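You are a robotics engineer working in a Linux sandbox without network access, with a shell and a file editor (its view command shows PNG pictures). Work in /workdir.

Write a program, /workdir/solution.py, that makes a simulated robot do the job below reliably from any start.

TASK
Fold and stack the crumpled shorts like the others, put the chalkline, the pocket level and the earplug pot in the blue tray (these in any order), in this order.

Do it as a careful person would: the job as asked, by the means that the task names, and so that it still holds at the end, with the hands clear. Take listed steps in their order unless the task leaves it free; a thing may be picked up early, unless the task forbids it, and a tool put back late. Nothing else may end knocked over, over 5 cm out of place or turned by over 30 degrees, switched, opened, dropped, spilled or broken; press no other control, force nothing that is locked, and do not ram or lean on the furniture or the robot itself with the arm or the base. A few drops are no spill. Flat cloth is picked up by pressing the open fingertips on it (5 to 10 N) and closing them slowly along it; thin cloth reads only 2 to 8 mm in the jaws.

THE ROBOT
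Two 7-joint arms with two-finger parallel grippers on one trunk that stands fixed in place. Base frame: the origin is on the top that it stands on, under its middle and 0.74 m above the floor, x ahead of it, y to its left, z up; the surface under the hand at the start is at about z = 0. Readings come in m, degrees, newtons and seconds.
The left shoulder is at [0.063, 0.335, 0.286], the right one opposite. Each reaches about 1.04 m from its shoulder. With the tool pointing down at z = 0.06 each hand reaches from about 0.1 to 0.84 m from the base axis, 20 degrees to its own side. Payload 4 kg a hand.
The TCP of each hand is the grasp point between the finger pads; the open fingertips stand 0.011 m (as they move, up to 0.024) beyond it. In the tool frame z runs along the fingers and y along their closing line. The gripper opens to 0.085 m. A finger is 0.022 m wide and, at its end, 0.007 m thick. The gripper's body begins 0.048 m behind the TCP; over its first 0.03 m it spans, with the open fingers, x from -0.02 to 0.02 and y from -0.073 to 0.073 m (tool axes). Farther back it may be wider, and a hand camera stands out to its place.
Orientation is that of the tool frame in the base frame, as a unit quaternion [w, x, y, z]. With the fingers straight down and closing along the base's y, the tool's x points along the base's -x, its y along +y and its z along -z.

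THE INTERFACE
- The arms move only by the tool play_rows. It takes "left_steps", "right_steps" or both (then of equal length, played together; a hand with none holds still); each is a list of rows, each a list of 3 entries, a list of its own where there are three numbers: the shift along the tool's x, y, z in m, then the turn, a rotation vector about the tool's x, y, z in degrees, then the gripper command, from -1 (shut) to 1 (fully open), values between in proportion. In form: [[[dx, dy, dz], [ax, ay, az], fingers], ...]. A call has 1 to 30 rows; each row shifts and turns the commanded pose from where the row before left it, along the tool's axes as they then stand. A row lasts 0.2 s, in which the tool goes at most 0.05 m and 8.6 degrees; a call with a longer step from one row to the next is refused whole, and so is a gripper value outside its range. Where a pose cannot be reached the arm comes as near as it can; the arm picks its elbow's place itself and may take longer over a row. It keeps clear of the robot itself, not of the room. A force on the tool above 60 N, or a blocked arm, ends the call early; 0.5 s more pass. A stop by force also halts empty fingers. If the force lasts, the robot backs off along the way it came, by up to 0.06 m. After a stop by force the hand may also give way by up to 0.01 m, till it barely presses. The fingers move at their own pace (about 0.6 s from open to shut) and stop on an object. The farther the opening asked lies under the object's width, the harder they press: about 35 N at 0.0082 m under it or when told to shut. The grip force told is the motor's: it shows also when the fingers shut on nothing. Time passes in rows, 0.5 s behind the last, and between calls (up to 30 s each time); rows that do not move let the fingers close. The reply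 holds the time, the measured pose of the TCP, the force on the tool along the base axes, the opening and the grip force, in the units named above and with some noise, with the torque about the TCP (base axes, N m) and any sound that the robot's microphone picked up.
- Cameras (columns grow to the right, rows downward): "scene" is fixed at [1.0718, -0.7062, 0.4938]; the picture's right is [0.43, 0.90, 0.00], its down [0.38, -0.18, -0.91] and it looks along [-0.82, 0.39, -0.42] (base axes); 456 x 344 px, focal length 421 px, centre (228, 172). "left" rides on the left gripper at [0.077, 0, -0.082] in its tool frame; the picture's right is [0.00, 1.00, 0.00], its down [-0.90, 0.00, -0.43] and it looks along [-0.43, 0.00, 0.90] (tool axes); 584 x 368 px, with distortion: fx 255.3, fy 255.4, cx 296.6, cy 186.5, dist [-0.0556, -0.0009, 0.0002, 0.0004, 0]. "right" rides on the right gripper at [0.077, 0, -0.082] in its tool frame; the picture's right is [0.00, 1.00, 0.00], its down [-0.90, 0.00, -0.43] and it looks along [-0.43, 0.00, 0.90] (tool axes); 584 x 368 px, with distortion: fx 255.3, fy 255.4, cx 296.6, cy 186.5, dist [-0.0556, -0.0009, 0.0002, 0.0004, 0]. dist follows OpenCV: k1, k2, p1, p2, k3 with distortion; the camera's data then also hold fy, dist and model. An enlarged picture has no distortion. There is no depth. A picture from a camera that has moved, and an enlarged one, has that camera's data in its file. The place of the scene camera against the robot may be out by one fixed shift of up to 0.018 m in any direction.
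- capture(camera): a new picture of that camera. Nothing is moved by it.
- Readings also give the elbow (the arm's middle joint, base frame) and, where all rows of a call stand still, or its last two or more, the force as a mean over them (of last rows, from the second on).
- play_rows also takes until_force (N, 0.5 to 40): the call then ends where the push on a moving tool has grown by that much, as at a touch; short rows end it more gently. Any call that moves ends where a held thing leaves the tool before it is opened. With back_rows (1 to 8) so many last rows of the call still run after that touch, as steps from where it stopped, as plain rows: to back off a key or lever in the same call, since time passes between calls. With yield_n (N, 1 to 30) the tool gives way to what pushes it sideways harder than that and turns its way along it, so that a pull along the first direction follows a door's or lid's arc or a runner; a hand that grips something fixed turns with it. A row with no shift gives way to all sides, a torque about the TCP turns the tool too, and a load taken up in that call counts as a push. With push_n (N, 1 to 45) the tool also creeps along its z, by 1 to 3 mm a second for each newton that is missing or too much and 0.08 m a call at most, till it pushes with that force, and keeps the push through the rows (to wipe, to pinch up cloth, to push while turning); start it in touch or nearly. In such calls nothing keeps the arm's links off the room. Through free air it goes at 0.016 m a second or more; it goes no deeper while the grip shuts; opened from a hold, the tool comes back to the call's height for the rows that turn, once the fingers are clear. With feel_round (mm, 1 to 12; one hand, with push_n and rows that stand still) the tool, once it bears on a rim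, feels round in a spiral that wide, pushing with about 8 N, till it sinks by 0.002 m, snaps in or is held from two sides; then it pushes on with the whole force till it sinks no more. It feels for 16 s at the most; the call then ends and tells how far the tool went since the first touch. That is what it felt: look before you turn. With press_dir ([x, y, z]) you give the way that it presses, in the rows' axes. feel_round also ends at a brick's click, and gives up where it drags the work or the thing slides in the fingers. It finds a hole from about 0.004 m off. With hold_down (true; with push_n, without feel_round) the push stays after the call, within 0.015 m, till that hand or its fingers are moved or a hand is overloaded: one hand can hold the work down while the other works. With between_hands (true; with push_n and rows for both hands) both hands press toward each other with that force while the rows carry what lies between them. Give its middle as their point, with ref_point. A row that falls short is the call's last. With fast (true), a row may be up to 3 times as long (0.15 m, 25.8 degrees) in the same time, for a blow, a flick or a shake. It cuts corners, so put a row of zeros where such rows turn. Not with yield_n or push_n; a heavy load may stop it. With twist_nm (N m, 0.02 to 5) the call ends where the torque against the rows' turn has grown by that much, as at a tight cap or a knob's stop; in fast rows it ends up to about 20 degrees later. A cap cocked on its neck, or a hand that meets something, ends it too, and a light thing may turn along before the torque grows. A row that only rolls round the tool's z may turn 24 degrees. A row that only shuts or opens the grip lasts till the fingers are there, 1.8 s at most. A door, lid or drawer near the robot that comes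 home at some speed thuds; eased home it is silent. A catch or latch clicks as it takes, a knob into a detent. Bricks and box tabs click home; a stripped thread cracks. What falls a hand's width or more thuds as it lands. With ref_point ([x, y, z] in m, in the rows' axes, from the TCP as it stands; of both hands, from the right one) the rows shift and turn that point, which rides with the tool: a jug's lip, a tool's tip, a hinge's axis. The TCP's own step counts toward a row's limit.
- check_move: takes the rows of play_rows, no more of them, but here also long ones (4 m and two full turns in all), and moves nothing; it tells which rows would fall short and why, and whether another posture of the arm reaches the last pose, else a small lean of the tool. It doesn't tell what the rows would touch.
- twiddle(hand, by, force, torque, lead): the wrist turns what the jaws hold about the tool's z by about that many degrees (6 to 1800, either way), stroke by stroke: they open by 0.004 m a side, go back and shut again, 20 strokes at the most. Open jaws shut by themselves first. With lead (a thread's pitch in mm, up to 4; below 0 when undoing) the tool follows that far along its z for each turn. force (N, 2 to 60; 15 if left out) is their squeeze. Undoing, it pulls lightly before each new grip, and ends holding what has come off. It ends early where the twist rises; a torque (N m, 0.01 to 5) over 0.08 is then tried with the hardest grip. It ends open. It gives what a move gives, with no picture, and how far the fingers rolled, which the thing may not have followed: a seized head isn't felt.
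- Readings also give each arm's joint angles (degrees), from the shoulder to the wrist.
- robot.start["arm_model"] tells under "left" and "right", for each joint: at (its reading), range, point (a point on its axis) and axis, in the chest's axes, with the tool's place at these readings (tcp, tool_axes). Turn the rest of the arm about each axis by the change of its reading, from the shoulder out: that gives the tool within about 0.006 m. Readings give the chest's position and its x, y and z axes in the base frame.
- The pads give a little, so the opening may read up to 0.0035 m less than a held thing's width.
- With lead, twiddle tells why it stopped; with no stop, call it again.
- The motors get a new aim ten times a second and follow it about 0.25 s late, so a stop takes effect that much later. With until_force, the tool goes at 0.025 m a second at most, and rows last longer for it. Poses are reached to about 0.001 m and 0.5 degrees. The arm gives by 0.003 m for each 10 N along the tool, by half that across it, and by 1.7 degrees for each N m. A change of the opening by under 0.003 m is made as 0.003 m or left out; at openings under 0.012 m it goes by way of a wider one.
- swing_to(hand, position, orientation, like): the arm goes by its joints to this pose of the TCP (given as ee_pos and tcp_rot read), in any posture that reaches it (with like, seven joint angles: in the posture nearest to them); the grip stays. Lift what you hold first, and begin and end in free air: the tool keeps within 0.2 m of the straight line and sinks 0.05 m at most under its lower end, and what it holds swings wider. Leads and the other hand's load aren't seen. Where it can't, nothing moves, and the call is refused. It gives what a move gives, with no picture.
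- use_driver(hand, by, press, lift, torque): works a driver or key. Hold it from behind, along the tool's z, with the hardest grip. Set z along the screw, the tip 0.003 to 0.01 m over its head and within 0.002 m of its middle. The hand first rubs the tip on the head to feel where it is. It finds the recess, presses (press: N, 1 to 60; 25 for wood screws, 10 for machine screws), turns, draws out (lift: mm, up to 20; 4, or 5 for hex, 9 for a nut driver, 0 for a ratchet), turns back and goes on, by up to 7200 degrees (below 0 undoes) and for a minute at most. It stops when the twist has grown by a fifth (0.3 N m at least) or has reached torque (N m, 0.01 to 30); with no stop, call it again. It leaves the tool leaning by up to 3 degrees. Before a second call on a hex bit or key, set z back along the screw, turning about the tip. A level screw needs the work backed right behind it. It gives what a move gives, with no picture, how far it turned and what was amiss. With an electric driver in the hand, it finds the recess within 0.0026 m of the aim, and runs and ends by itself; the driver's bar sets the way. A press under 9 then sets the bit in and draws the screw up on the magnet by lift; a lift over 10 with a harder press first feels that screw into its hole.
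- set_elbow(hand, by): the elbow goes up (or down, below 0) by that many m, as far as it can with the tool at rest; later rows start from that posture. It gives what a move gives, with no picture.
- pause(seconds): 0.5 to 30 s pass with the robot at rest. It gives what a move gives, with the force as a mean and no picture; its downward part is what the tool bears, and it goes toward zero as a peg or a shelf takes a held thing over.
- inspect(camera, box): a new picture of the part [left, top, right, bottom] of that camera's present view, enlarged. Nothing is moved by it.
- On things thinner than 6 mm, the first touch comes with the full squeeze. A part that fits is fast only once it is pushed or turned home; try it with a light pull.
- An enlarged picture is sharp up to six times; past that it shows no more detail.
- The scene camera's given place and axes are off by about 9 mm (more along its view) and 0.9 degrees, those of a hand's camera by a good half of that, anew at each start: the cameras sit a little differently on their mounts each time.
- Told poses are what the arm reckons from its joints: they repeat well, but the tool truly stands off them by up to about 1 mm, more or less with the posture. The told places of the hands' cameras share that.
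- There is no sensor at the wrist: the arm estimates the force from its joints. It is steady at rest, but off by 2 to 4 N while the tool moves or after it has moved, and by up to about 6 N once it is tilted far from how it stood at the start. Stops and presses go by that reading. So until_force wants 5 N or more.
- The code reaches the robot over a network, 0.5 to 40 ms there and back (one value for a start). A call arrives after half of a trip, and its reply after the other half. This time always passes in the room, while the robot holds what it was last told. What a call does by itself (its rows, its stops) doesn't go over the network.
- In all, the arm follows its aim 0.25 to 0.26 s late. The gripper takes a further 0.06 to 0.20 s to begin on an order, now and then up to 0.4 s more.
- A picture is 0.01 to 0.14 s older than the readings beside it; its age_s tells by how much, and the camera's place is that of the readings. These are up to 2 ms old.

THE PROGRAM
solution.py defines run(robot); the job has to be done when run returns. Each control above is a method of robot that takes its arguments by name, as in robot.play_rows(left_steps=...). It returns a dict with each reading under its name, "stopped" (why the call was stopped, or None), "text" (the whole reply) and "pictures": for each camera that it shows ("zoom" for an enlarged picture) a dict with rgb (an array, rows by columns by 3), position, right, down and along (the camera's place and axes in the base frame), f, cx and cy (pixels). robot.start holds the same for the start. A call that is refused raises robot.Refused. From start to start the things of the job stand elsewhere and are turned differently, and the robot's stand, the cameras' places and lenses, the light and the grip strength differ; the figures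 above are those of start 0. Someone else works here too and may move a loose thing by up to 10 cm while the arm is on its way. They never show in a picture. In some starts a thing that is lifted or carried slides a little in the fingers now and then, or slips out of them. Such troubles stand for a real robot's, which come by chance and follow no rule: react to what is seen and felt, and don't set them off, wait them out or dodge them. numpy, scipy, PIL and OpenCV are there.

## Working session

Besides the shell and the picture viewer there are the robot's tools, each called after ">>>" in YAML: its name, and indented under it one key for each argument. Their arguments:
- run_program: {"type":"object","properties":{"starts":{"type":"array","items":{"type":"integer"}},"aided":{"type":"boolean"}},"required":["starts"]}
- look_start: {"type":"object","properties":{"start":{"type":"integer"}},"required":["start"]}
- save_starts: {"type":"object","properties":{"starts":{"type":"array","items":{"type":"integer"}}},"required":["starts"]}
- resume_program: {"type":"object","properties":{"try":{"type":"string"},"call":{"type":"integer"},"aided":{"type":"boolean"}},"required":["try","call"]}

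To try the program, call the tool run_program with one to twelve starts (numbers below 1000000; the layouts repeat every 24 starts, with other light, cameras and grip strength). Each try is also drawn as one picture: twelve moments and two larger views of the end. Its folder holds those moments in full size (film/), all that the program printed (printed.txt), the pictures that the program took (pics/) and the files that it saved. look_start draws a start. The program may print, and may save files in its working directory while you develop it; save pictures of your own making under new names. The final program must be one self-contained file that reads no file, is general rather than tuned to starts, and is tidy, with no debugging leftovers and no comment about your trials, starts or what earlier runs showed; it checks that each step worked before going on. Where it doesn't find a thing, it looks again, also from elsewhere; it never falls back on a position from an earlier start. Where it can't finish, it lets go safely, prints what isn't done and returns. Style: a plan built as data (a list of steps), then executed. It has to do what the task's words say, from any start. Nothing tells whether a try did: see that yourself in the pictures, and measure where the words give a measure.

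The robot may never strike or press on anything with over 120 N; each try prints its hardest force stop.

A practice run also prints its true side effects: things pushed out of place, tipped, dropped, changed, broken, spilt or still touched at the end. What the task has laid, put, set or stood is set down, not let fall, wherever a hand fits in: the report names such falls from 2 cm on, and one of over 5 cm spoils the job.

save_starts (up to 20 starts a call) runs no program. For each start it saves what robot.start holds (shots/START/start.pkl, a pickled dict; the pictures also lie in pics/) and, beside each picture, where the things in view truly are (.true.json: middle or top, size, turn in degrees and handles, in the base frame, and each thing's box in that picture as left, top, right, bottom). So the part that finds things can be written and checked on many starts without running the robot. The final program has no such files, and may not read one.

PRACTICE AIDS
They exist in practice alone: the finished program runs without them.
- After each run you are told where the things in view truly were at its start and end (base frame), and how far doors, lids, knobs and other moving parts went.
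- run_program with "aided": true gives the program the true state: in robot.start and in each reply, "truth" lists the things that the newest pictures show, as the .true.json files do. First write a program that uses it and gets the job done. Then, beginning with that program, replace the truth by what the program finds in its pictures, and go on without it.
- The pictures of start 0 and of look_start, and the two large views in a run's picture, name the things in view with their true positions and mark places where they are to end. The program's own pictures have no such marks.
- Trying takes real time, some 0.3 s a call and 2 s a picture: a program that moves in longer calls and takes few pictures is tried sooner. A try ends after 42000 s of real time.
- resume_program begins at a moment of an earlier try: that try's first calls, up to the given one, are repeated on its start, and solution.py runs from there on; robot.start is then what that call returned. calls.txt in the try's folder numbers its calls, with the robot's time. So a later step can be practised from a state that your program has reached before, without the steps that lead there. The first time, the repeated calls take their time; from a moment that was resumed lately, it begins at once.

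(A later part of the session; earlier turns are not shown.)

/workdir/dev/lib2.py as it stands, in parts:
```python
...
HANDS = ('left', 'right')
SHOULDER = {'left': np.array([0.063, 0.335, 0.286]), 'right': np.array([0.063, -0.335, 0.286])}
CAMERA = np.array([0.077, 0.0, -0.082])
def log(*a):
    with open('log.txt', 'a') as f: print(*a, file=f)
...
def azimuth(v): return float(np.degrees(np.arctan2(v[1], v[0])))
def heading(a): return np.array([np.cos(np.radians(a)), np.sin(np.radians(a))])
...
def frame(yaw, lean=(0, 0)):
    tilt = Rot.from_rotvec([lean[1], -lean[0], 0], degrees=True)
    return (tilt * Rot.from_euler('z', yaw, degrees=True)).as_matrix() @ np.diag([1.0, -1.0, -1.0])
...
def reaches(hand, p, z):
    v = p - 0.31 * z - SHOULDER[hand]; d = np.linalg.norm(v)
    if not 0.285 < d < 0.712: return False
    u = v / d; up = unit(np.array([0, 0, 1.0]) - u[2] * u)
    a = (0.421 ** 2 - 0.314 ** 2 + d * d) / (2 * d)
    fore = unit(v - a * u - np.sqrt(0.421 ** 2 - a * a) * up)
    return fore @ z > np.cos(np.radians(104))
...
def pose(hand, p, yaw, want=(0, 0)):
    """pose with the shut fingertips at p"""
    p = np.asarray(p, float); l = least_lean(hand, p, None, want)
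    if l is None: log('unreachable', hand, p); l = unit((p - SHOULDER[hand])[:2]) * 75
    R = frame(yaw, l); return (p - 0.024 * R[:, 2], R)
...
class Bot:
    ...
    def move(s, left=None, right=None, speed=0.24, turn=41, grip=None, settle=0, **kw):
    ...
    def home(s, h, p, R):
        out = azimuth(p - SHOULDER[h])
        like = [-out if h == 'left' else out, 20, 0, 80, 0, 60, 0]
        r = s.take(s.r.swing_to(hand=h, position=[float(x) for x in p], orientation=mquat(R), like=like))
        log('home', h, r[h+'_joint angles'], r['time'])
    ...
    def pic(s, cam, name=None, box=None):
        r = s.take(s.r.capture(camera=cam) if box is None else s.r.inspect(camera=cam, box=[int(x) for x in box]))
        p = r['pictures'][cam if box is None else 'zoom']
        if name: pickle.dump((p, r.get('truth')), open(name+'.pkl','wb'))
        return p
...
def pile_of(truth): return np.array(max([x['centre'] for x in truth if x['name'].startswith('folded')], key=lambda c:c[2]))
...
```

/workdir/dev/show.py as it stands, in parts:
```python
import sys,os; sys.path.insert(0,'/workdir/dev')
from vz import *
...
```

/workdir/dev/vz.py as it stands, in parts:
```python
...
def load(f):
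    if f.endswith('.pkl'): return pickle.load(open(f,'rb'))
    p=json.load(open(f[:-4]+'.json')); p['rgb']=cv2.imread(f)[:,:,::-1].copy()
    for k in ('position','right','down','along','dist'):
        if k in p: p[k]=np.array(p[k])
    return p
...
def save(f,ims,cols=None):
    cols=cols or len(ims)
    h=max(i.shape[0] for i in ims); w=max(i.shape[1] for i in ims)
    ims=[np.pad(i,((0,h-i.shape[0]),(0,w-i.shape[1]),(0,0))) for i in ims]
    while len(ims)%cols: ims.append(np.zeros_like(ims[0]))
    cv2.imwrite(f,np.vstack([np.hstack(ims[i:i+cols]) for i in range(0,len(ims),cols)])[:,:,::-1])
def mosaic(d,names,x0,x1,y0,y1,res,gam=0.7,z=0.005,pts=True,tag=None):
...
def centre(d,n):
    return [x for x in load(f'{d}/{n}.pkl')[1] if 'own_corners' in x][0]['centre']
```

View /workdir/v/a.png

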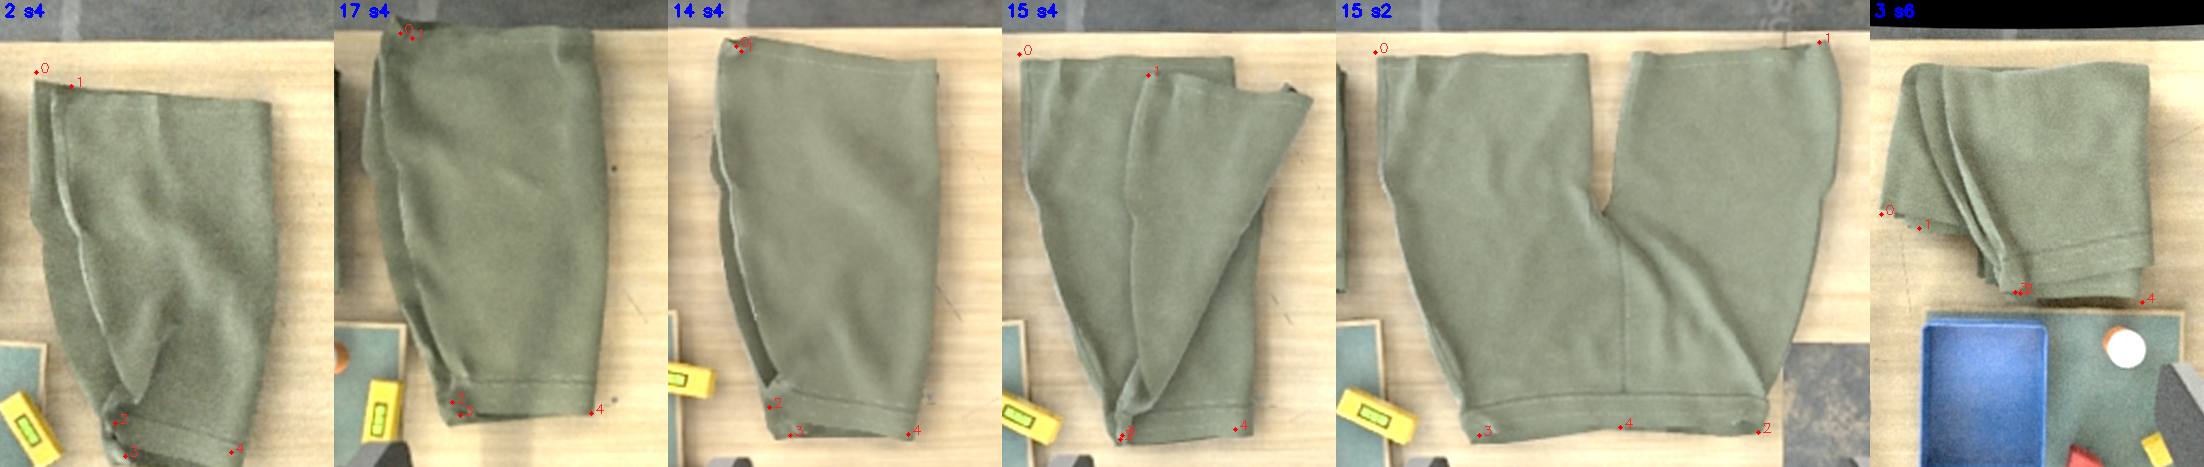

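```bash
cd /workdir; for s in 2 17 14 15; do grep '^laid\|^s3\|^s4\|^HG' runs/008_start$s/log.txt | cut -c1-150; done; grep 'joint 1' runs/008_start15/log.txt | cut -c95-220 | head -1; python - <<'E'
import pickle
st=pickle.load(open('/workdir/shots/0/start.pkl','rb'))
m=st['arm_model']['right']
print({k:(v if k!='joints' else [(j['at'],j['range']) for j in v]) for k,v in m.items()})
E
cat > t.py <<'E'
import sys; sys.path.insert(0,'dev')
from vz import *
ims=[]
for s in (2,14,7,21):
    if s==21: continue
    d=f'runs/008_start{s}'; c=centre(d,'heap')
    ims.append(mosaic(d,['heap'],c[0]-0.17,c[0]+0.15,c[1]-0.16,c[1]+0.18,0.0006,tag=f'{s}'))
save('v/a.png',ims,3)
E
python t.py
```

```text
laid 57.0 [[[0.665, 0.055, 0.008], [0.627, -0.476, 0.007], [0.189, -0.338, 0.013], [0.247, -0.045, 0.03]], [0.206, -0.194, 0.011], 0.043, 0.86]
s3 71.0 [[[0.665, 0.055, 0.008], [0.4, -0.432, 0.007], [0.25, -0.012, 0.028], [0.213, -0.024, 0.016]], [0.216, -0.147, 0.028], 0.05, 0.63]
HG [ 0.382 -0.428] 75.6301023541666 [0.646 0.062] -124.98449365950584
s4 96.8 [[[0.673, 0.081, 0.01], [0.657, 0.039, 0.013], [0.253, -0.014, 0.029], [0.213, -0.026, 0.016]], [0.218, -0.153, 0.026], 0.039, 0.49]
laid 53.0 [[[0.713, 0.058, 0.006], [0.644, -0.418, 0.002], [0.264, -0.346, 0.029], [0.257, -0.019, 0.02]], [0.251, -0.19, 0.008], 0.04, 0.89]
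s3 67.1 [[[0.713, 0.059, 0.003], [0.478, -0.405, 0.003], [0.258, -0.008, 0.039], [0.251, 0.003, 0.011]], [0.243, -0.16, 0.015], 0.039, 0.66]
HG [ 0.47 -0.41] 94.92778045868532 [0.718 0.074] -154.57199320733477
s4 86.9 [[[0.721, 0.075, 0.002], [0.714, 0.061, 0.02], [0.277, 0.013, 0.027], [0.262, 0.003, 0.011]], [0.264, -0.154, 0.02], 0.04, 0.5]
laid 60.4 [[[0.702, 0.029, 0.004], [0.631, -0.499, 0.01], [0.195, -0.357, 0.017], [0.242, -0.028, 0.021]], [0.214, -0.19, 0.008], 0.037, 0.89]
s3 75.6 [[[0.702, 0.029, 0.004], [0.353, -0.459, 0.016], [0.259, 0.005, 0.031], [0.23, -0.013, 0.007]], [0.222, -0.154, 0.02], 0.035, 0.68]
HG [ 0.356 -0.458] 76.24005378449863 [0.698 0.04 ] -149.0200764889519
s4 96.0 [[[0.705, 0.049, 0.005], [0.699, 0.043, 0.023], [0.272, 0.01, 0.024], [0.238, -0.015, 0.007]], [0.239, -0.157, 0.021], 0.036, 0.47]
laid 65.6 [[[0.698, 0.097, 0.005], [0.71, -0.435, 0.015], [0.259, -0.35, 0.025], [0.25, -0.029, 0.022]], [0.249, -0.194, 0.011], 0.044, 0.91]
s3 91.7 [[[0.695, 0.097, 0.005], [0.496, -0.399, 0.015], [0.227, -0.029, 0.025], [0.238, -0.027, 0.005]], [0.244, -0.159, 0.021], 0.034, 0.66]
HG [ 0.496 -0.406] 103.9486355153772 [0.688 0.092] -137.04280838999023
s4 112.5 [[[0.695, 0.097, 0.005], [0.67, -0.058, 0.015], [0.233, -0.024, 0.028], [0.238, -0.027, 0.005]], [0.245, -0.162, 0.022], 0.04, 0.5]
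 degrees) [40.7, -5.4, 39.7, 101.8, 3.4, 82.1, 43.2] [175.4, -70.6, 95.4, 63.0, 70.0, 94.1, -84.9]
{'at': [-11.85, 30.79, 32.77, 76.4, -16.48, 77.47, -135.57], 'range': [[-175.0, 175.0], [-126.0, 126.0], [-175.0, 175.0], [2.0, 145.0], [-175.0, 175.0], [-117.0, 117.0], [-175.0, 175.0]], 'point': [[0.06, -0.33, -0.1283], [0.0589, -0.3353, 0.0], [0.163, -0.3636, 0.1808], [0.2724, -0.3811, 0.3597], [0.4216, -0.519, 0.3129], [0.4956, -0.5913, 0.2899], [0.4958, -0.5912, 0.1225]], 'axis': [[0.0, 0.0, 1.0], [0.2054, 0.9787, 0.0], [-0.501, 0.1051, -0.859], [0.6277, 0.7275, -0.277], [-0.6969, 0.6837, 0.2164], [0.7003, 0.7138, -0.0001], [-0.0004, 0.0005, 1.0]], 'slides': [False, False, False, False, False, False, False], 'tcp': [0.4958, -0.5913, -0.0196], 'tool_axes': [[-1.0, 0.0003, -0.0004], [0.0003, 1.0, -0.0005], [0.0004, -0.0005, -1.0]]}
```

View /workdir/v/a.png

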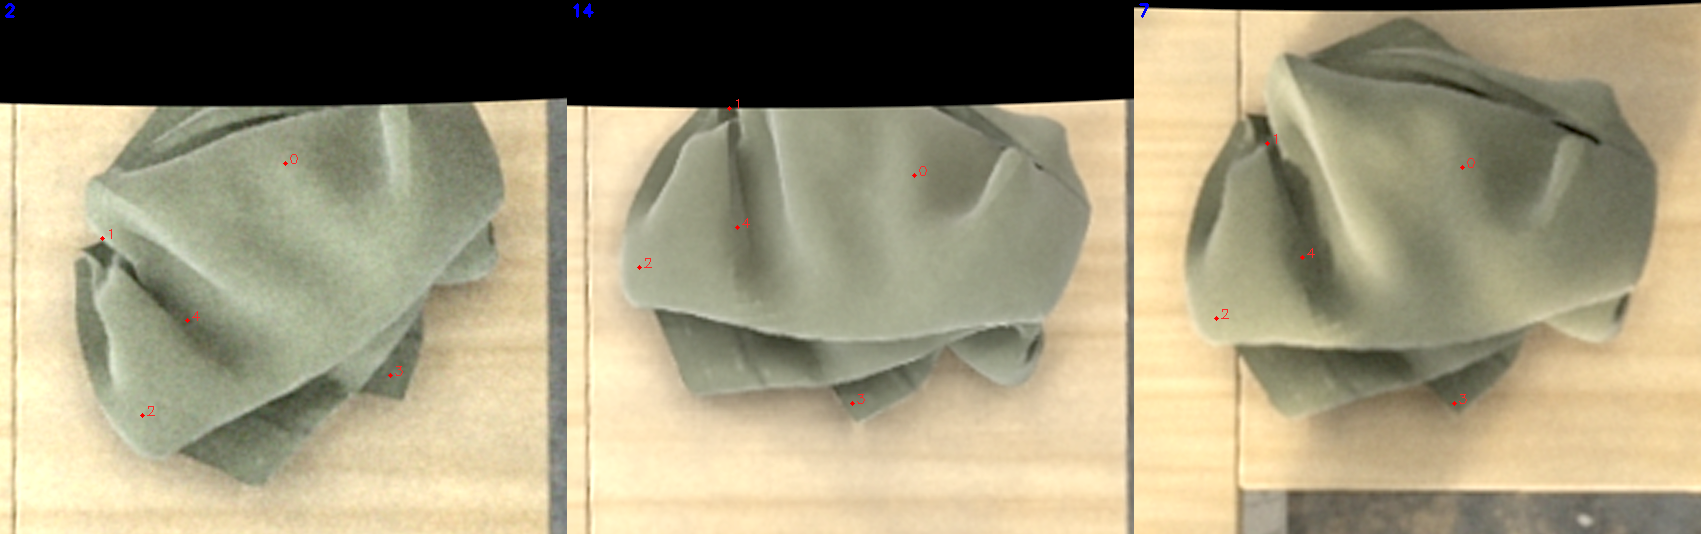

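```bash
cd /workdir
cat > dev/e6.py <<'E'
def looking(target, dist, yaw, tilt=(0,0)):
    T=Rot.from_rotvec([tilt[1],-tilt[0],0],degrees=True).as_matrix(); R=T@frame(yaw,25.5*heading(yaw))
    return (np.asarray(target,float)+dist*T[:,2]-R@CAMERA, R)
VIEWS=[(0.66,0,(8,0)),(0.45,70,(5,0)),(0.45,0,(32,0)),(0.45,-70,(5,0)),(0.36,0,(-18,0))]
AIM={'left':[0.45,0.2,0],'right':[0.48,-0.5,0]}
def run(robot):
  try:
    b = Bot(robot); P = pile_of(b.truth); T=b.truth
    for i,v in enumerate(VIEWS):
        W={h:looking(AIM[h],*v) for h in HANDS}
        if i==0:
            for h in HANDS: b.home(h,*W[h])
        else: b.move(**W,settle=1)
        for h in HANDS: b.pic(h,f'c{i}{h}')
        if i==0: T=T+b.truth
    m=np.array([x for x in T if 'own_corners' in x][0]['centre']); m[2]=0
    b.move(right=looking(m,0.5,0,(15,0)),left=looking([P[0],P[1],0],0.45,0,(3,0)),settle=1); b.pic('right','heap'); b.pic('right','heapz',box=[176,100,416,252]); b.pic('left','pile'); b.pic('left','pilez',box=[90,55,502,315])
    b.move(right=looking(m+[-0.08,0,0],0.35,0,(35,0)),left=looking([P[0]-0.29,P[1]-0.06,0],0.45,0,(-8,0)),settle=1); b.pic('right','heap2'); b.pic('right','heap2z',box=[176,100,416,252]); b.pic('left','board')
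    for x in b.truth:
        if x['name'] in ('chalkline','pocket level','earplug pot'):
            c=np.array(x['centre']); h='left' if np.linalg.norm((c-SHOULDER['left'])[:2])>0.27 else 'right'; o=azimuth(c-SHOULDER[h]); g=[k for k in HANDS if k!=h][0]
            b.home(g,*pose(g,[0.5,0.5 if g=='left' else -0.55,0.3],0))
            b.home(h,*looking(c,0.3,o)); b.pic(h,x['name'][-3:]+'1')
            b.move(**{h:pose(h,c+[0,0,0.09],o)},settle=1); b.pic(h,x['name'][-3:]+'2'); b.move(**{h:pose(h,c+[0.05,0,0.25],o)})
  except Exception as e:
    import traceback; log(traceback.format_exc())
E
cat dev/lib2.py dev/e6.py > solution.py; python - <<'E'
import sys; sys.path.insert(0,'/workdir')
from solution import *
for h in HANDS:
    for v in VIEWS:
        p,R=looking(AIM[h],*v); print(h,v,p,reaches(h,p,R[:,2]))
for m in ([0.57,-0.8,0],[0.5,-0.5,0]):
  for a in ((m,0.5,0,(15,0)),(np.array(m)+[-.08,0,0],0.35,0,(35,0))):
    p,R=looking(*a); print(p,reaches('right',p,R[:,2]))
for m in ([0.544,0,0],[0.544,.33,0]):
  for a in ((m,0.45,0,(3,0)),(np.array(m)+[-.29,-.06,0],0.45,0,(-8,0))):
    p,R=looking(*a); print(p,reaches('left',p,R[:,2]))
E
```

```text
left (0.66, 0, (8, 0)) [0.339 0.2   0.543] True
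left (0.45, 70, (5, 0)) [0.408 0.168 0.341] True
left (0.45, 0, (32, 0)) [0.239 0.2   0.273] False
left (0.45, -70, (5, 0)) [0.408 0.232 0.341] True
left (0.36, 0, (-18, 0)) [0.496 0.2   0.251] True
right (0.66, 0, (8, 0)) [ 0.369 -0.5    0.543] True
right (0.45, 70, (5, 0)) [ 0.438 -0.532  0.341] True
right (0.45, 0, (32, 0)) [ 0.269 -0.5    0.273] False
right (0.45, -70, (5, 0)) [ 0.438 -0.468  0.341] True
right (0.36, 0, (-18, 0)) [ 0.526 -0.5    0.251] True
[ 0.435 -0.8    0.371] True
[ 0.323 -0.8    0.179] True
[ 0.365 -0.5    0.371] True
[ 0.253 -0.5    0.179] False
[0.492 0.    0.341] True
[ 0.268 -0.06   0.344] True
[0.492 0.33  0.341] True
[0.268 0.27  0.344] True
```

```bash
cd /workdir; python - <<'E'
s=open('dev/e6.py').read()
s=s.replace("(0.45,0,(32,0)),(0.45,-70","(0.6,0,(20,0)),(0.45,-70").replace("AIM={'left':[0.45,0.2,0],'right':[0.48,-0.5,0]}","AIM={'left':[0.5,0.17,0],'right':[0.5,-0.52,0]}").replace("0.35,0,(35,0)","0.42,0,(22,0)").replace("m+[-0.08,0,0]","m+[-0.03,0,0]").replace("0.5,0,(15,0)","0.5,0,(5,0)")
open('dev/e6.py','w').write(s)
E
cat dev/lib2.py dev/e6.py > solution.py; python - <<'E'
import sys; sys.path.insert(0,'/workdir')
from solution import *
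print([reaches(h,p,R[:,2]) for h in HANDS for v in VIEWS for p,R in [looking(AIM[h],*v)]])
for m in ([0.57,-0.8,0],[0.49,-0.5,0]):
  for a in ((m,0.5,0,(5,0)),(np.array(m)+[-.03,0,0],0.42,0,(22,0))):
    p,R=looking(*a); print(p,reaches('right',p,R[:,2]))
E
```

```text
[np.True_, np.True_, np.True_, np.True_, np.True_, np.True_, np.True_, np.True_, np.True_, np.True_]
[ 0.502 -0.8    0.388] True
[ 0.391 -0.8    0.277] True
[ 0.422 -0.5    0.388] True
[ 0.311 -0.5    0.277] False
```

```bash
cd /workdir; sed -i 's/0.42,0,(22,0)/0.42,0,(16,0)/' dev/e6.py; cat dev/lib2.py dev/e6.py > solution.py; python dev/mock.py 0 runs/007_start8/s1.pkl; cat /tmp/m_start0/log.txt | tail -3 | cut -c1-150
```

```text
home left [31.0, 30.3, -17.3, 55.2, 8.6, 95.6, 134.9] 16.400000000000002
home right [-11.9, 30.8, 32.8, 76.4, -16.5, 77.5, -135.6] 19.200000000000003
home left [31.0, 30.3, -17.3, 55.2, 8.6, 95.6, 134.9] 19.200000000000003
```

>>> run_program:
  starts: [0,9,11,13,14,16,19,21,22,23]
  aided: true

```text
start 0: the program ran to its end; ended at 64 s after 43 calls; force stops 0; side effects: none; picture: runs/009_start0/film.png
truly, at the start (base frame, m): green work shorts middle [0.526, -0.709, 0.033], its own corners (two of the hem, then the upper outer ends) [[0.578, -0.705, 0.001], [0.543, -0.591, 0.001], [0.435, -0.606, 0.003], [0.447, -0.757, 0.003]], the middle of its top edge [0.49, -0.638, 0.001], 18% lying open; chalkline middle [0.224, -0.023, 0.023], turned -97.0 degrees; blue tray top [0.23, 0.195, 0.013], turned 0.0 degrees; pocket level middle [0.129, -0.033, 0.019], turned 173.0 degrees; earplug pot middle [0.106, 0.038, 0.025], turned 72.0 degrees; folded green shorts middle [0.494, 0.143, 0.024], turned 91.0 degrees; folded green shorts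 middle [0.513, 0.158, 0.008], turned 89.0 degrees; pocket job board middle [0.23, 0.11, 0.005], turned 0.0 degrees
truly, at the end (base frame, m): green work shorts middle [0.526, -0.709, 0.033], its own corners (two of the hem, then the upper outer ends) [[0.578, -0.705, 0.001], [0.543, -0.591, 0.001], [0.435, -0.606, 0.003], [0.447, -0.757, 0.003]], the middle of its top edge [0.49, -0.638, 0.001], 18% lying open; chalkline middle [0.224, -0.023, 0.023], turned -97.0 degrees; blue tray top [0.23, 0.195, 0.013], turned 0.0 degrees; pocket level middle [0.129, -0.033, 0.019], turned 173.0 degrees; earplug pot middle [0.106, 0.038, 0.025], turned 72.0 degrees; pocket job board middle [0.23, 0.11, 0.005], turned 0.0 degrees; blue tray middle [0.23, 0.195, 0.029], turned 0.0 degrees; folded green shorts middle [0.494, 0.143, 0.024], turned 91.0 degrees

start 9: the program ran to its end; ended at 64 s after 43 calls; force stops 0; side effects: none; picture: runs/009_start9/film.png
truly, at the start (base frame, m): green work shorts middle [0.496, -0.781, 0.033], its own corners (two of the hem, then the upper outer ends) [[0.547, -0.795, 0.001], [0.555, -0.677, 0.001], [0.45, -0.651, 0.003], [0.405, -0.796, 0.003]], the middle of its top edge [0.489, -0.701, 0.001], 18% lying open; chalkline middle [0.199, -0.014, 0.023], turned 14.0 degrees; pocket level middle [0.196, -0.097, 0.019], turned 18.0 degrees; earplug pot middle [0.315, -0.033, 0.029], turned 8.0 degrees; folded green shorts middle [0.544, 0.093, 0.024], turned 91.0 degrees; folded green shorts middle [0.563, 0.108, 0.008], turned 89.0 degrees; pocket job board middle [0.236, 0.042, 0.005], turned 8.0 degrees; blue tray middle [0.225, 0.126, 0.029], turned 8.0 degrees
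truly, at the end (base frame, m): green work shorts middle [0.496, -0.781, 0.033], its own corners (two of the hem, then the upper outer ends) [[0.547, -0.795, 0.001], [0.555, -0.677, 0.001], [0.45, -0.651, 0.003], [0.405, -0.796, 0.003]], the middle of its top edge [0.489, -0.701, 0.001], 18% lying open; chalkline middle [0.199, -0.014, 0.023], turned 14.0 degrees; blue tray top [0.225, 0.126, 0.013], turned 8.0 degrees; pocket level middle [0.196, -0.097, 0.019], turned 18.0 degrees; earplug pot middle [0.315, -0.033, 0.029], turned 8.0 degrees; pocket job board middle [0.236, 0.042, 0.005], turned 8.0 degrees; folded green shorts middle [0.544, 0.093, 0.024], turned 91.0 degrees; blue tray middle [0.225, 0.126, 0.029], turned 8.0 degrees; folded green shorts middle [0.563, 0.108, 0.008], turned 89.0 degrees

start 11: the program ran to its end; ended at 64 s after 43 calls; force stops 0; side effects: none; picture: runs/009_start11/film.png
truly, at the start (base frame, m): green work shorts middle [0.581, -0.848, 0.033], its own corners (two of the hem, then the upper outer ends) [[0.63, -0.866, 0.001], [0.647, -0.749, 0.001], [0.543, -0.716, 0.003], [0.489, -0.858, 0.003]], the middle of its top edge [0.579, -0.769, 0.001], 18% lying open; chalkline middle [0.236, -0.09, 0.023], turned 6.0 degrees; blue tray top [0.28, 0.045, 0.013], turned 0.0 degrees; pocket level middle [0.201, -0.208, 0.019], turned 112.0 degrees; earplug pot middle [0.319, -0.12, 0.029], turned -178.0 degrees; folded green shorts middle [0.544, -0.007, 0.024], turned 91.0 degrees; folded green shorts middle [0.563, 0.008, 0.008], turned 89.0 degrees; blue tray middle [0.28, 0.045, 0.029], turned 0.0 degrees; pocket job board middle [0.28, -0.04, 0.005], turned 0.0 degrees
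truly, at the end (base frame, m): green work shorts middle [0.581, -0.848, 0.033], its own corners (two of the hem, then the upper outer ends) [[0.63, -0.866, 0.001], [0.647, -0.749, 0.001], [0.543, -0.716, 0.003], [0.489, -0.858, 0.003]], the middle of its top edge [0.579, -0.769, 0.001], 18% lying open; chalkline middle [0.236, -0.09, 0.023], turned 6.0 degrees; blue tray top [0.28, 0.045, 0.013], turned 0.0 degrees; pocket level middle [0.201, -0.208, 0.019], turned 112.0 degrees; earplug pot middle [0.319, -0.12, 0.029], turned -178.0 degrees; pocket job board middle [0.28, -0.04, 0.005], turned 0.0 degrees; blue tray middle [0.28, 0.045, 0.029], turned 0.0 degrees; folded green shorts middle [0.544, -0.007, 0.024], turned 91.0 degrees; folded green shorts middle [0.563, 0.008, 0.008], turned 89.0 degrees

start 13: the program ran to its end; ended at 72 s after 43 calls; force stops 0; side effects: none; picture: runs/009_start13/film.png
truly, at the start (base frame, m): green work shorts middle [0.559, -0.54, 0.033], its own corners (two of the hem, then the upper outer ends) [[0.612, -0.546, 0.001], [0.599, -0.428, 0.001], [0.49, -0.422, 0.003], [0.473, -0.572, 0.003]], the middle of its top edge [0.538, -0.464, 0.001], 18% lying open; chalkline middle [0.305, 0.106, 0.023], turned 63.0 degrees; blue tray top [0.28, 0.345, 0.013], turned 0.0 degrees; pocket level middle [0.162, 0.129, 0.018], turned -153.0 degrees; earplug pot middle [0.331, 0.233, 0.029], turned 4.0 degrees; pocket job board middle [0.28, 0.26, 0.005], turned 0.0 degrees; blue tray middle [0.28, 0.345, 0.029], turned 0.0 degrees; folded green shorts middle [0.544, 0.294, 0.024], turned 91.0 degrees; folded green shorts middle [0.563, 0.308, 0.008], turned 89.0 degrees
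truly, at the end (base frame, m): green work shorts middle [0.559, -0.54, 0.033], its own corners (two of the hem, then the upper outer ends) [[0.612, -0.546, 0.001], [0.599, -0.428, 0.001], [0.49, -0.422, 0.003], [0.473, -0.572, 0.003]], the middle of its top edge [0.538, -0.464, 0.001], 18% lying open; chalkline middle [0.305, 0.106, 0.023], turned 63.0 degrees; blue tray top [0.28, 0.345, 0.013], turned 0.0 degrees; pocket level middle [0.162, 0.129, 0.018], turned -153.0 degrees; earplug pot middle [0.331, 0.233, 0.029], turned 4.0 degrees; pocket job board middle [0.28, 0.26, 0.005], turned 0.0 degrees; blue tray middle [0.28, 0.345, 0.029], turned 0.0 degrees; folded green shorts middle [0.544, 0.294, 0.024], turned 91.0 degrees; folded green shorts middle [0.563, 0.308, 0.008], turned 89.0 degrees

start 14: the program ran to its end; ended at 74 s after 43 calls; force stops 0; side effects: none; picture: runs/009_start14/film.png
truly, at the start (base frame, m): green work shorts middle [0.558, -0.558, 0.033], its own corners (two of the hem, then the upper outer ends) [[0.603, -0.586, 0.001], [0.643, -0.475, 0.001], [0.548, -0.421, 0.003], [0.466, -0.549, 0.003]], the middle of its top edge [0.572, -0.48, 0.001], 18% lying open; chalkline middle [0.165, 0.125, 0.023], turned -58.0 degrees; blue tray top [0.27, 0.369, 0.013], turned 2.0 degrees; pocket level middle [0.308, 0.116, 0.019], turned -100.0 degrees; earplug pot middle [0.12, 0.201, 0.02], turned 96.0 degrees; folded green shorts middle [0.544, 0.294, 0.024], turned 91.0 degrees; folded green shorts middle [0.563, 0.308, 0.008], turned 89.0 degrees; pocket job board middle [0.272, 0.284, 0.005], turned 2.0 degrees; blue tray middle [0.27, 0.369, 0.029], turned 2.0 degrees
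truly, at the end (base frame, m): green work shorts middle [0.558, -0.558, 0.033], its own corners (two of the hem, then the upper outer ends) [[0.603, -0.586, 0.001], [0.643, -0.475, 0.001], [0.548, -0.421, 0.003], [0.466, -0.549, 0.003]], the middle of its top edge [0.572, -0.48, 0.001], 18% lying open; chalkline middle [0.165, 0.125, 0.023], turned -58.0 degrees; blue tray top [0.27, 0.369, 0.013], turned 2.0 degrees; pocket level middle [0.308, 0.116, 0.019], turned -100.0 degrees; earplug pot middle [0.12, 0.201, 0.02], turned 96.0 degrees; pocket job board middle [0.272, 0.284, 0.005], turned 2.0 degrees; blue tray middle [0.27, 0.369, 0.029], turned 2.0 degrees; folded green shorts middle [0.544, 0.294, 0.024], turned 91.0 degrees; folded green shorts middle [0.563, 0.308, 0.008], turned 89.0 degrees

start 16: the program ran to its end; ended at 72 s after 43 calls; force stops 0; side effects: none; picture: runs/009_start16/film.png
truly, at the start (base frame, m): green work shorts middle [0.495, -0.501, 0.033], its own corners (two of the hem, then the upper outer ends) [[0.546, -0.513, 0.001], [0.548, -0.395, 0.001], [0.441, -0.375, 0.003], [0.405, -0.522, 0.003]], the middle of its top edge [0.483, -0.422, 0.001], 18% lying open; chalkline middle [0.225, 0.225, 0.023], turned 10.0 degrees; blue tray top [0.26, 0.363, 0.013], turned 4.0 degrees; pocket level middle [0.211, 0.135, 0.019], turned -116.0 degrees; earplug pot middle [0.315, 0.071, 0.02], turned -177.0 degrees; folded green shorts middle [0.544, 0.294, 0.024], turned 91.0 degrees; folded green shorts middle [0.563, 0.308, 0.008], turned 89.0 degrees; pocket job board middle [0.266, 0.278, 0.005], turned 4.0 degrees; blue tray middle [0.26, 0.363, 0.029], turned 4.0 degrees
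truly, at the end (base frame, m): green work shorts middle [0.495, -0.501, 0.033], its own corners (two of the hem, then the upper outer ends) [[0.546, -0.513, 0.001], [0.548, -0.395, 0.001], [0.441, -0.375, 0.003], [0.405, -0.522, 0.003]], the middle of its top edge [0.483, -0.422, 0.001], 18% lying open; chalkline middle [0.225, 0.225, 0.023], turned 10.0 degrees; blue tray top [0.26, 0.363, 0.013], turned 4.0 degrees; pocket level middle [0.211, 0.135, 0.019], turned -116.0 degrees; earplug pot middle [0.315, 0.071, 0.02], turned -177.0 degrees; pocket job board middle [0.266, 0.278, 0.005], turned 4.0 degrees; folded green shorts middle [0.544, 0.294, 0.024], turned 91.0 degrees; folded green shorts middle [0.563, 0.308, 0.008], turned 89.0 degrees; blue tray middle [0.26, 0.363, 0.029], turned 4.0 degrees

start 19: the program ran to its end; ended at 68 s after 43 calls; force stops 0; side effects: none; picture: runs/009_start19/film.png
truly, at the start (base frame, m): green work shorts middle [0.508, -0.572, 0.033], its own corners (two of the hem, then the upper outer ends) [[0.558, -0.588, 0.001], [0.57, -0.47, 0.001], [0.465, -0.442, 0.003], [0.417, -0.585, 0.003]], the middle of its top edge [0.503, -0.493, 0.001], 18% lying open; chalkline middle [0.228, 0.105, 0.023], turned 8.0 degrees; blue tray top [0.268, 0.241, 0.013], turned 2.0 degrees; pocket level middle [0.153, 0.019, 0.017], turned 136.0 degrees; earplug pot middle [0.295, 0.016, 0.029], turned 2.0 degrees; folded green shorts middle [0.544, 0.194, 0.024], turned 91.0 degrees; folded green shorts middle [0.563, 0.208, 0.008], turned 89.0 degrees
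truly, at the end (base frame, m): green work shorts middle [0.508, -0.572, 0.033], its own corners (two of the hem, then the upper outer ends) [[0.558, -0.588, 0.001], [0.57, -0.47, 0.001], [0.465, -0.442, 0.003], [0.417, -0.585, 0.003]], the middle of its top edge [0.503, -0.493, 0.001], 18% lying open; chalkline middle [0.228, 0.105, 0.023], turned 8.0 degrees; blue tray top [0.268, 0.241, 0.013], turned 2.0 degrees; pocket level middle [0.153, 0.019, 0.017], turned 136.0 degrees; earplug pot middle [0.295, 0.016, 0.029], turned 2.0 degrees; pocket job board middle [0.271, 0.156, 0.005], turned 2.0 degrees; blue tray middle [0.268, 0.241, 0.029], turned 2.0 degrees; folded green shorts middle [0.544, 0.194, 0.024], turned 91.0 degrees; folded green shorts middle [0.563, 0.208, 0.008], turned 89.0 degrees

start 21: the program ran to its end; ended at 65 s after 43 calls; force stops 0; side effects: none; picture: runs/009_start21/film.png
truly, at the start (base frame, m): green work shorts middle [0.397, -0.747, 0.033], its own corners (two of the hem, then the upper outer ends) [[0.449, -0.749, 0.001], [0.429, -0.632, 0.001], [0.32, -0.632, 0.003], [0.312, -0.784, 0.003]], the middle of its top edge [0.37, -0.671, 0.001], 18% lying open; chalkline middle [0.136, 0.01, 0.023], turned 6.0 degrees; blue tray top [0.18, 0.145, 0.013], turned 0.0 degrees; pocket level middle [0.211, -0.118, 0.018], turned -74.0 degrees; earplug pot middle [0.216, -0.015, 0.029], turned 172.0 degrees; folded green shorts middle [0.444, 0.093, 0.024], turned 91.0 degrees; folded green shorts middle [0.463, 0.108, 0.008], turned 89.0 degrees
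truly, at the end (base frame, m): green work shorts middle [0.397, -0.747, 0.033], its own corners (two of the hem, then the upper outer ends) [[0.449, -0.749, 0.001], [0.429, -0.632, 0.001], [0.32, -0.632, 0.003], [0.312, -0.784, 0.003]], the middle of its top edge [0.37, -0.671, 0.001], 18% lying open; chalkline middle [0.136, 0.01, 0.023], turned 6.0 degrees; blue tray top [0.18, 0.145, 0.013], turned 0.0 degrees; pocket level middle [0.211, -0.118, 0.018], turned -74.0 degrees; earplug pot middle [0.216, -0.015, 0.029], turned 172.0 degrees; pocket job board middle [0.18, 0.06, 0.005], turned 0.0 degrees; blue tray middle [0.18, 0.145, 0.029], turned 0.0 degrees; folded green shorts middle [0.444, 0.093, 0.024], turned 91.0 degrees; folded green shorts middle [0.463, 0.108, 0.008], turned 89.0 degrees

start 22: the program ran to its end; ended at 63 s after 43 calls; force stops 0; side effects: none; picture: runs/009_start22/film.png
truly, at the start (base frame, m): green work shorts middle [0.504, -0.807, 0.033], its own corners (two of the hem, then the upper outer ends) [[0.556, -0.818, 0.001], [0.555, -0.699, 0.001], [0.447, -0.682, 0.003], [0.415, -0.831, 0.003]], the middle of its top edge [0.49, -0.729, 0.001], 18% lying open; chalkline middle [0.105, -0.056, 0.021], turned -158.0 degrees; blue tray top [0.23, 0.095, 0.013], turned 0.0 degrees; pocket level middle [0.136, -0.133, 0.019], turned -174.0 degrees; earplug pot middle [0.298, -0.075, 0.029], turned 0.0 degrees; folded green shorts middle [0.494, 0.044, 0.024], turned 91.0 degrees; folded green shorts middle [0.513, 0.058, 0.008], turned 89.0 degrees; pocket job board middle [0.23, 0.01, 0.005], turned 0.0 degrees; blue tray middle [0.23, 0.095, 0.029], turned 0.0 degrees
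truly, at the end (base frame, m): green work shorts middle [0.504, -0.807, 0.033], its own corners (two of the hem, then the upper outer ends) [[0.556, -0.818, 0.001], [0.555, -0.699, 0.001], [0.447, -0.682, 0.003], [0.415, -0.831, 0.003]], the middle of its top edge [0.49, -0.729, 0.001], 18% lying open; chalkline middle [0.105, -0.056, 0.021], turned -158.0 degrees; blue tray top [0.23, 0.095, 0.013], turned 0.0 degrees; pocket level middle [0.136, -0.133, 0.019], turned -174.0 degrees; earplug pot middle [0.298, -0.075, 0.029], turned 0.0 degrees; pocket job board middle [0.23, 0.01, 0.005], turned 0.0 degrees; folded green shorts middle [0.494, 0.044, 0.024], turned 91.0 degrees; blue tray middle [0.23, 0.095, 0.029], turned 0.0 degrees; folded green shorts middle [0.513, 0.058, 0.008], turned 89.0 degrees

start 23: the program ran to its end; ended at 71 s after 43 calls; force stops 0; side effects: none; picture: runs/009_start23/film.png
truly, at the start (base frame, m): green work shorts middle [0.549, -0.578, 0.033], its own corners (two of the hem, then the upper outer ends) [[0.601, -0.579, 0.001], [0.581, -0.463, 0.001], [0.472, -0.464, 0.003], [0.464, -0.615, 0.003]], the middle of its top edge [0.522, -0.502, 0.001], 18% lying open; chalkline middle [0.259, 0.177, 0.023], turned 89.0 degrees; blue tray top [0.266, 0.337, 0.013], turned 2.0 degrees; pocket level middle [0.295, 0.085, 0.019], turned 156.0 degrees; earplug pot middle [0.34, 0.17, 0.029], turned 2.0 degrees; pocket job board middle [0.269, 0.252, 0.005], turned 2.0 degrees; blue tray middle [0.266, 0.337, 0.029], turned 2.0 degrees; folded green shorts middle [0.544, 0.293, 0.024], turned 91.0 degrees; folded green shorts middle [0.563, 0.308, 0.008], turned 89.0 degrees
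truly, at the end (base frame, m): green work shorts middle [0.549, -0.578, 0.033], its own corners (two of the hem, then the upper outer ends) [[0.601, -0.579, 0.001], [0.581, -0.463, 0.001], [0.472, -0.464, 0.003], [0.464, -0.615, 0.003]], the middle of its top edge [0.522, -0.502, 0.001], 18% lying open; chalkline middle [0.259, 0.177, 0.023], turned 89.0 degrees; blue tray top [0.266, 0.337, 0.013], turned 2.0 degrees; pocket level middle [0.295, 0.085, 0.019], turned 156.0 degrees; earplug pot middle [0.34, 0.17, 0.029], turned 2.0 degrees; pocket job board middle [0.269, 0.252, 0.005], turned 2.0 degrees; folded green shorts middle [0.544, 0.293, 0.024], turned 91.0 degrees; blue tray middle [0.266, 0.337, 0.029], turned 2.0 degrees; folded green shorts middle [0.563, 0.308, 0.008], turned 89.0 degrees
```

```bash
cd /workdir
cat > dev/raw.py <<'E'
import sys; sys.path.insert(0,'/workdir/dev')
from vz import *
run,names,starts,cols,w=sys.argv[1],sys.argv[2].split(','),sys.argv[3].split(','),int(sys.argv[4]),int(sys.argv[5])
ims=[]
for s in starts:
    for n in names:
        try: im=load(f'runs/{run}_start{s}/{n}.pkl')[0]['rgb']
        except Exception: im=np.zeros((368,584,3),'u1')
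        im=cv2.resize(im,(w,int(w*im.shape[0]/im.shape[1])),interpolation=cv2.INTER_AREA); cv2.putText(im,f'{s} {n}',(3,14),0,0.5,(255,0,255),1); ims.append(im)
save('v/a.png',ims,cols)
E
python dev/raw.py 009 c0left,c0right,c1left,c2right,heapz,heap2z,pilez,board 21,14 4 480; grep -h -v '^home' runs/009_*/log.txt | cut -c1-120 | head
```

```text
right hand row 3 (row 3: joint 1 at its end (1 is at the shoulder); short by 0.014 m and 1.0 degrees) [158.8, -17.3, 121
short left 0.07 [0.493 0.158 0.295] [0.442 0.143 0.341]
short right 0.138 [ 0.506 -0.604  0.312] [ 0.458 -0.709  0.388]
right hand row 1 (row 1: joint 1 at its end (1 is at the shoulder); short by 0.022 m and 3.0 degrees) [156.6, -11.7, 118
short left 0.248 [0.454 0.146 0.303] [0.218 0.083 0.344]
short right 0.166 [ 0.504 -0.605  0.313] [ 0.377 -0.709  0.291]
right hand row 2 (row 2: joint 1 at its end (1 is at the shoulder); short by 0.01 m and 1.0 degrees) [169.8, -29.4, 125.
short left 0.154 [0.532 0.126 0.274] [ 0.492 -0.007  0.341]
short right 0.278 [ 0.538 -0.592  0.282] [ 0.513 -0.848  0.388]
right hand row 1 (row 1: joint 1 at its end (1 is at the shoulder); short by 0.039 m and 4.0 degrees) [170.5, -26.9, 120
```

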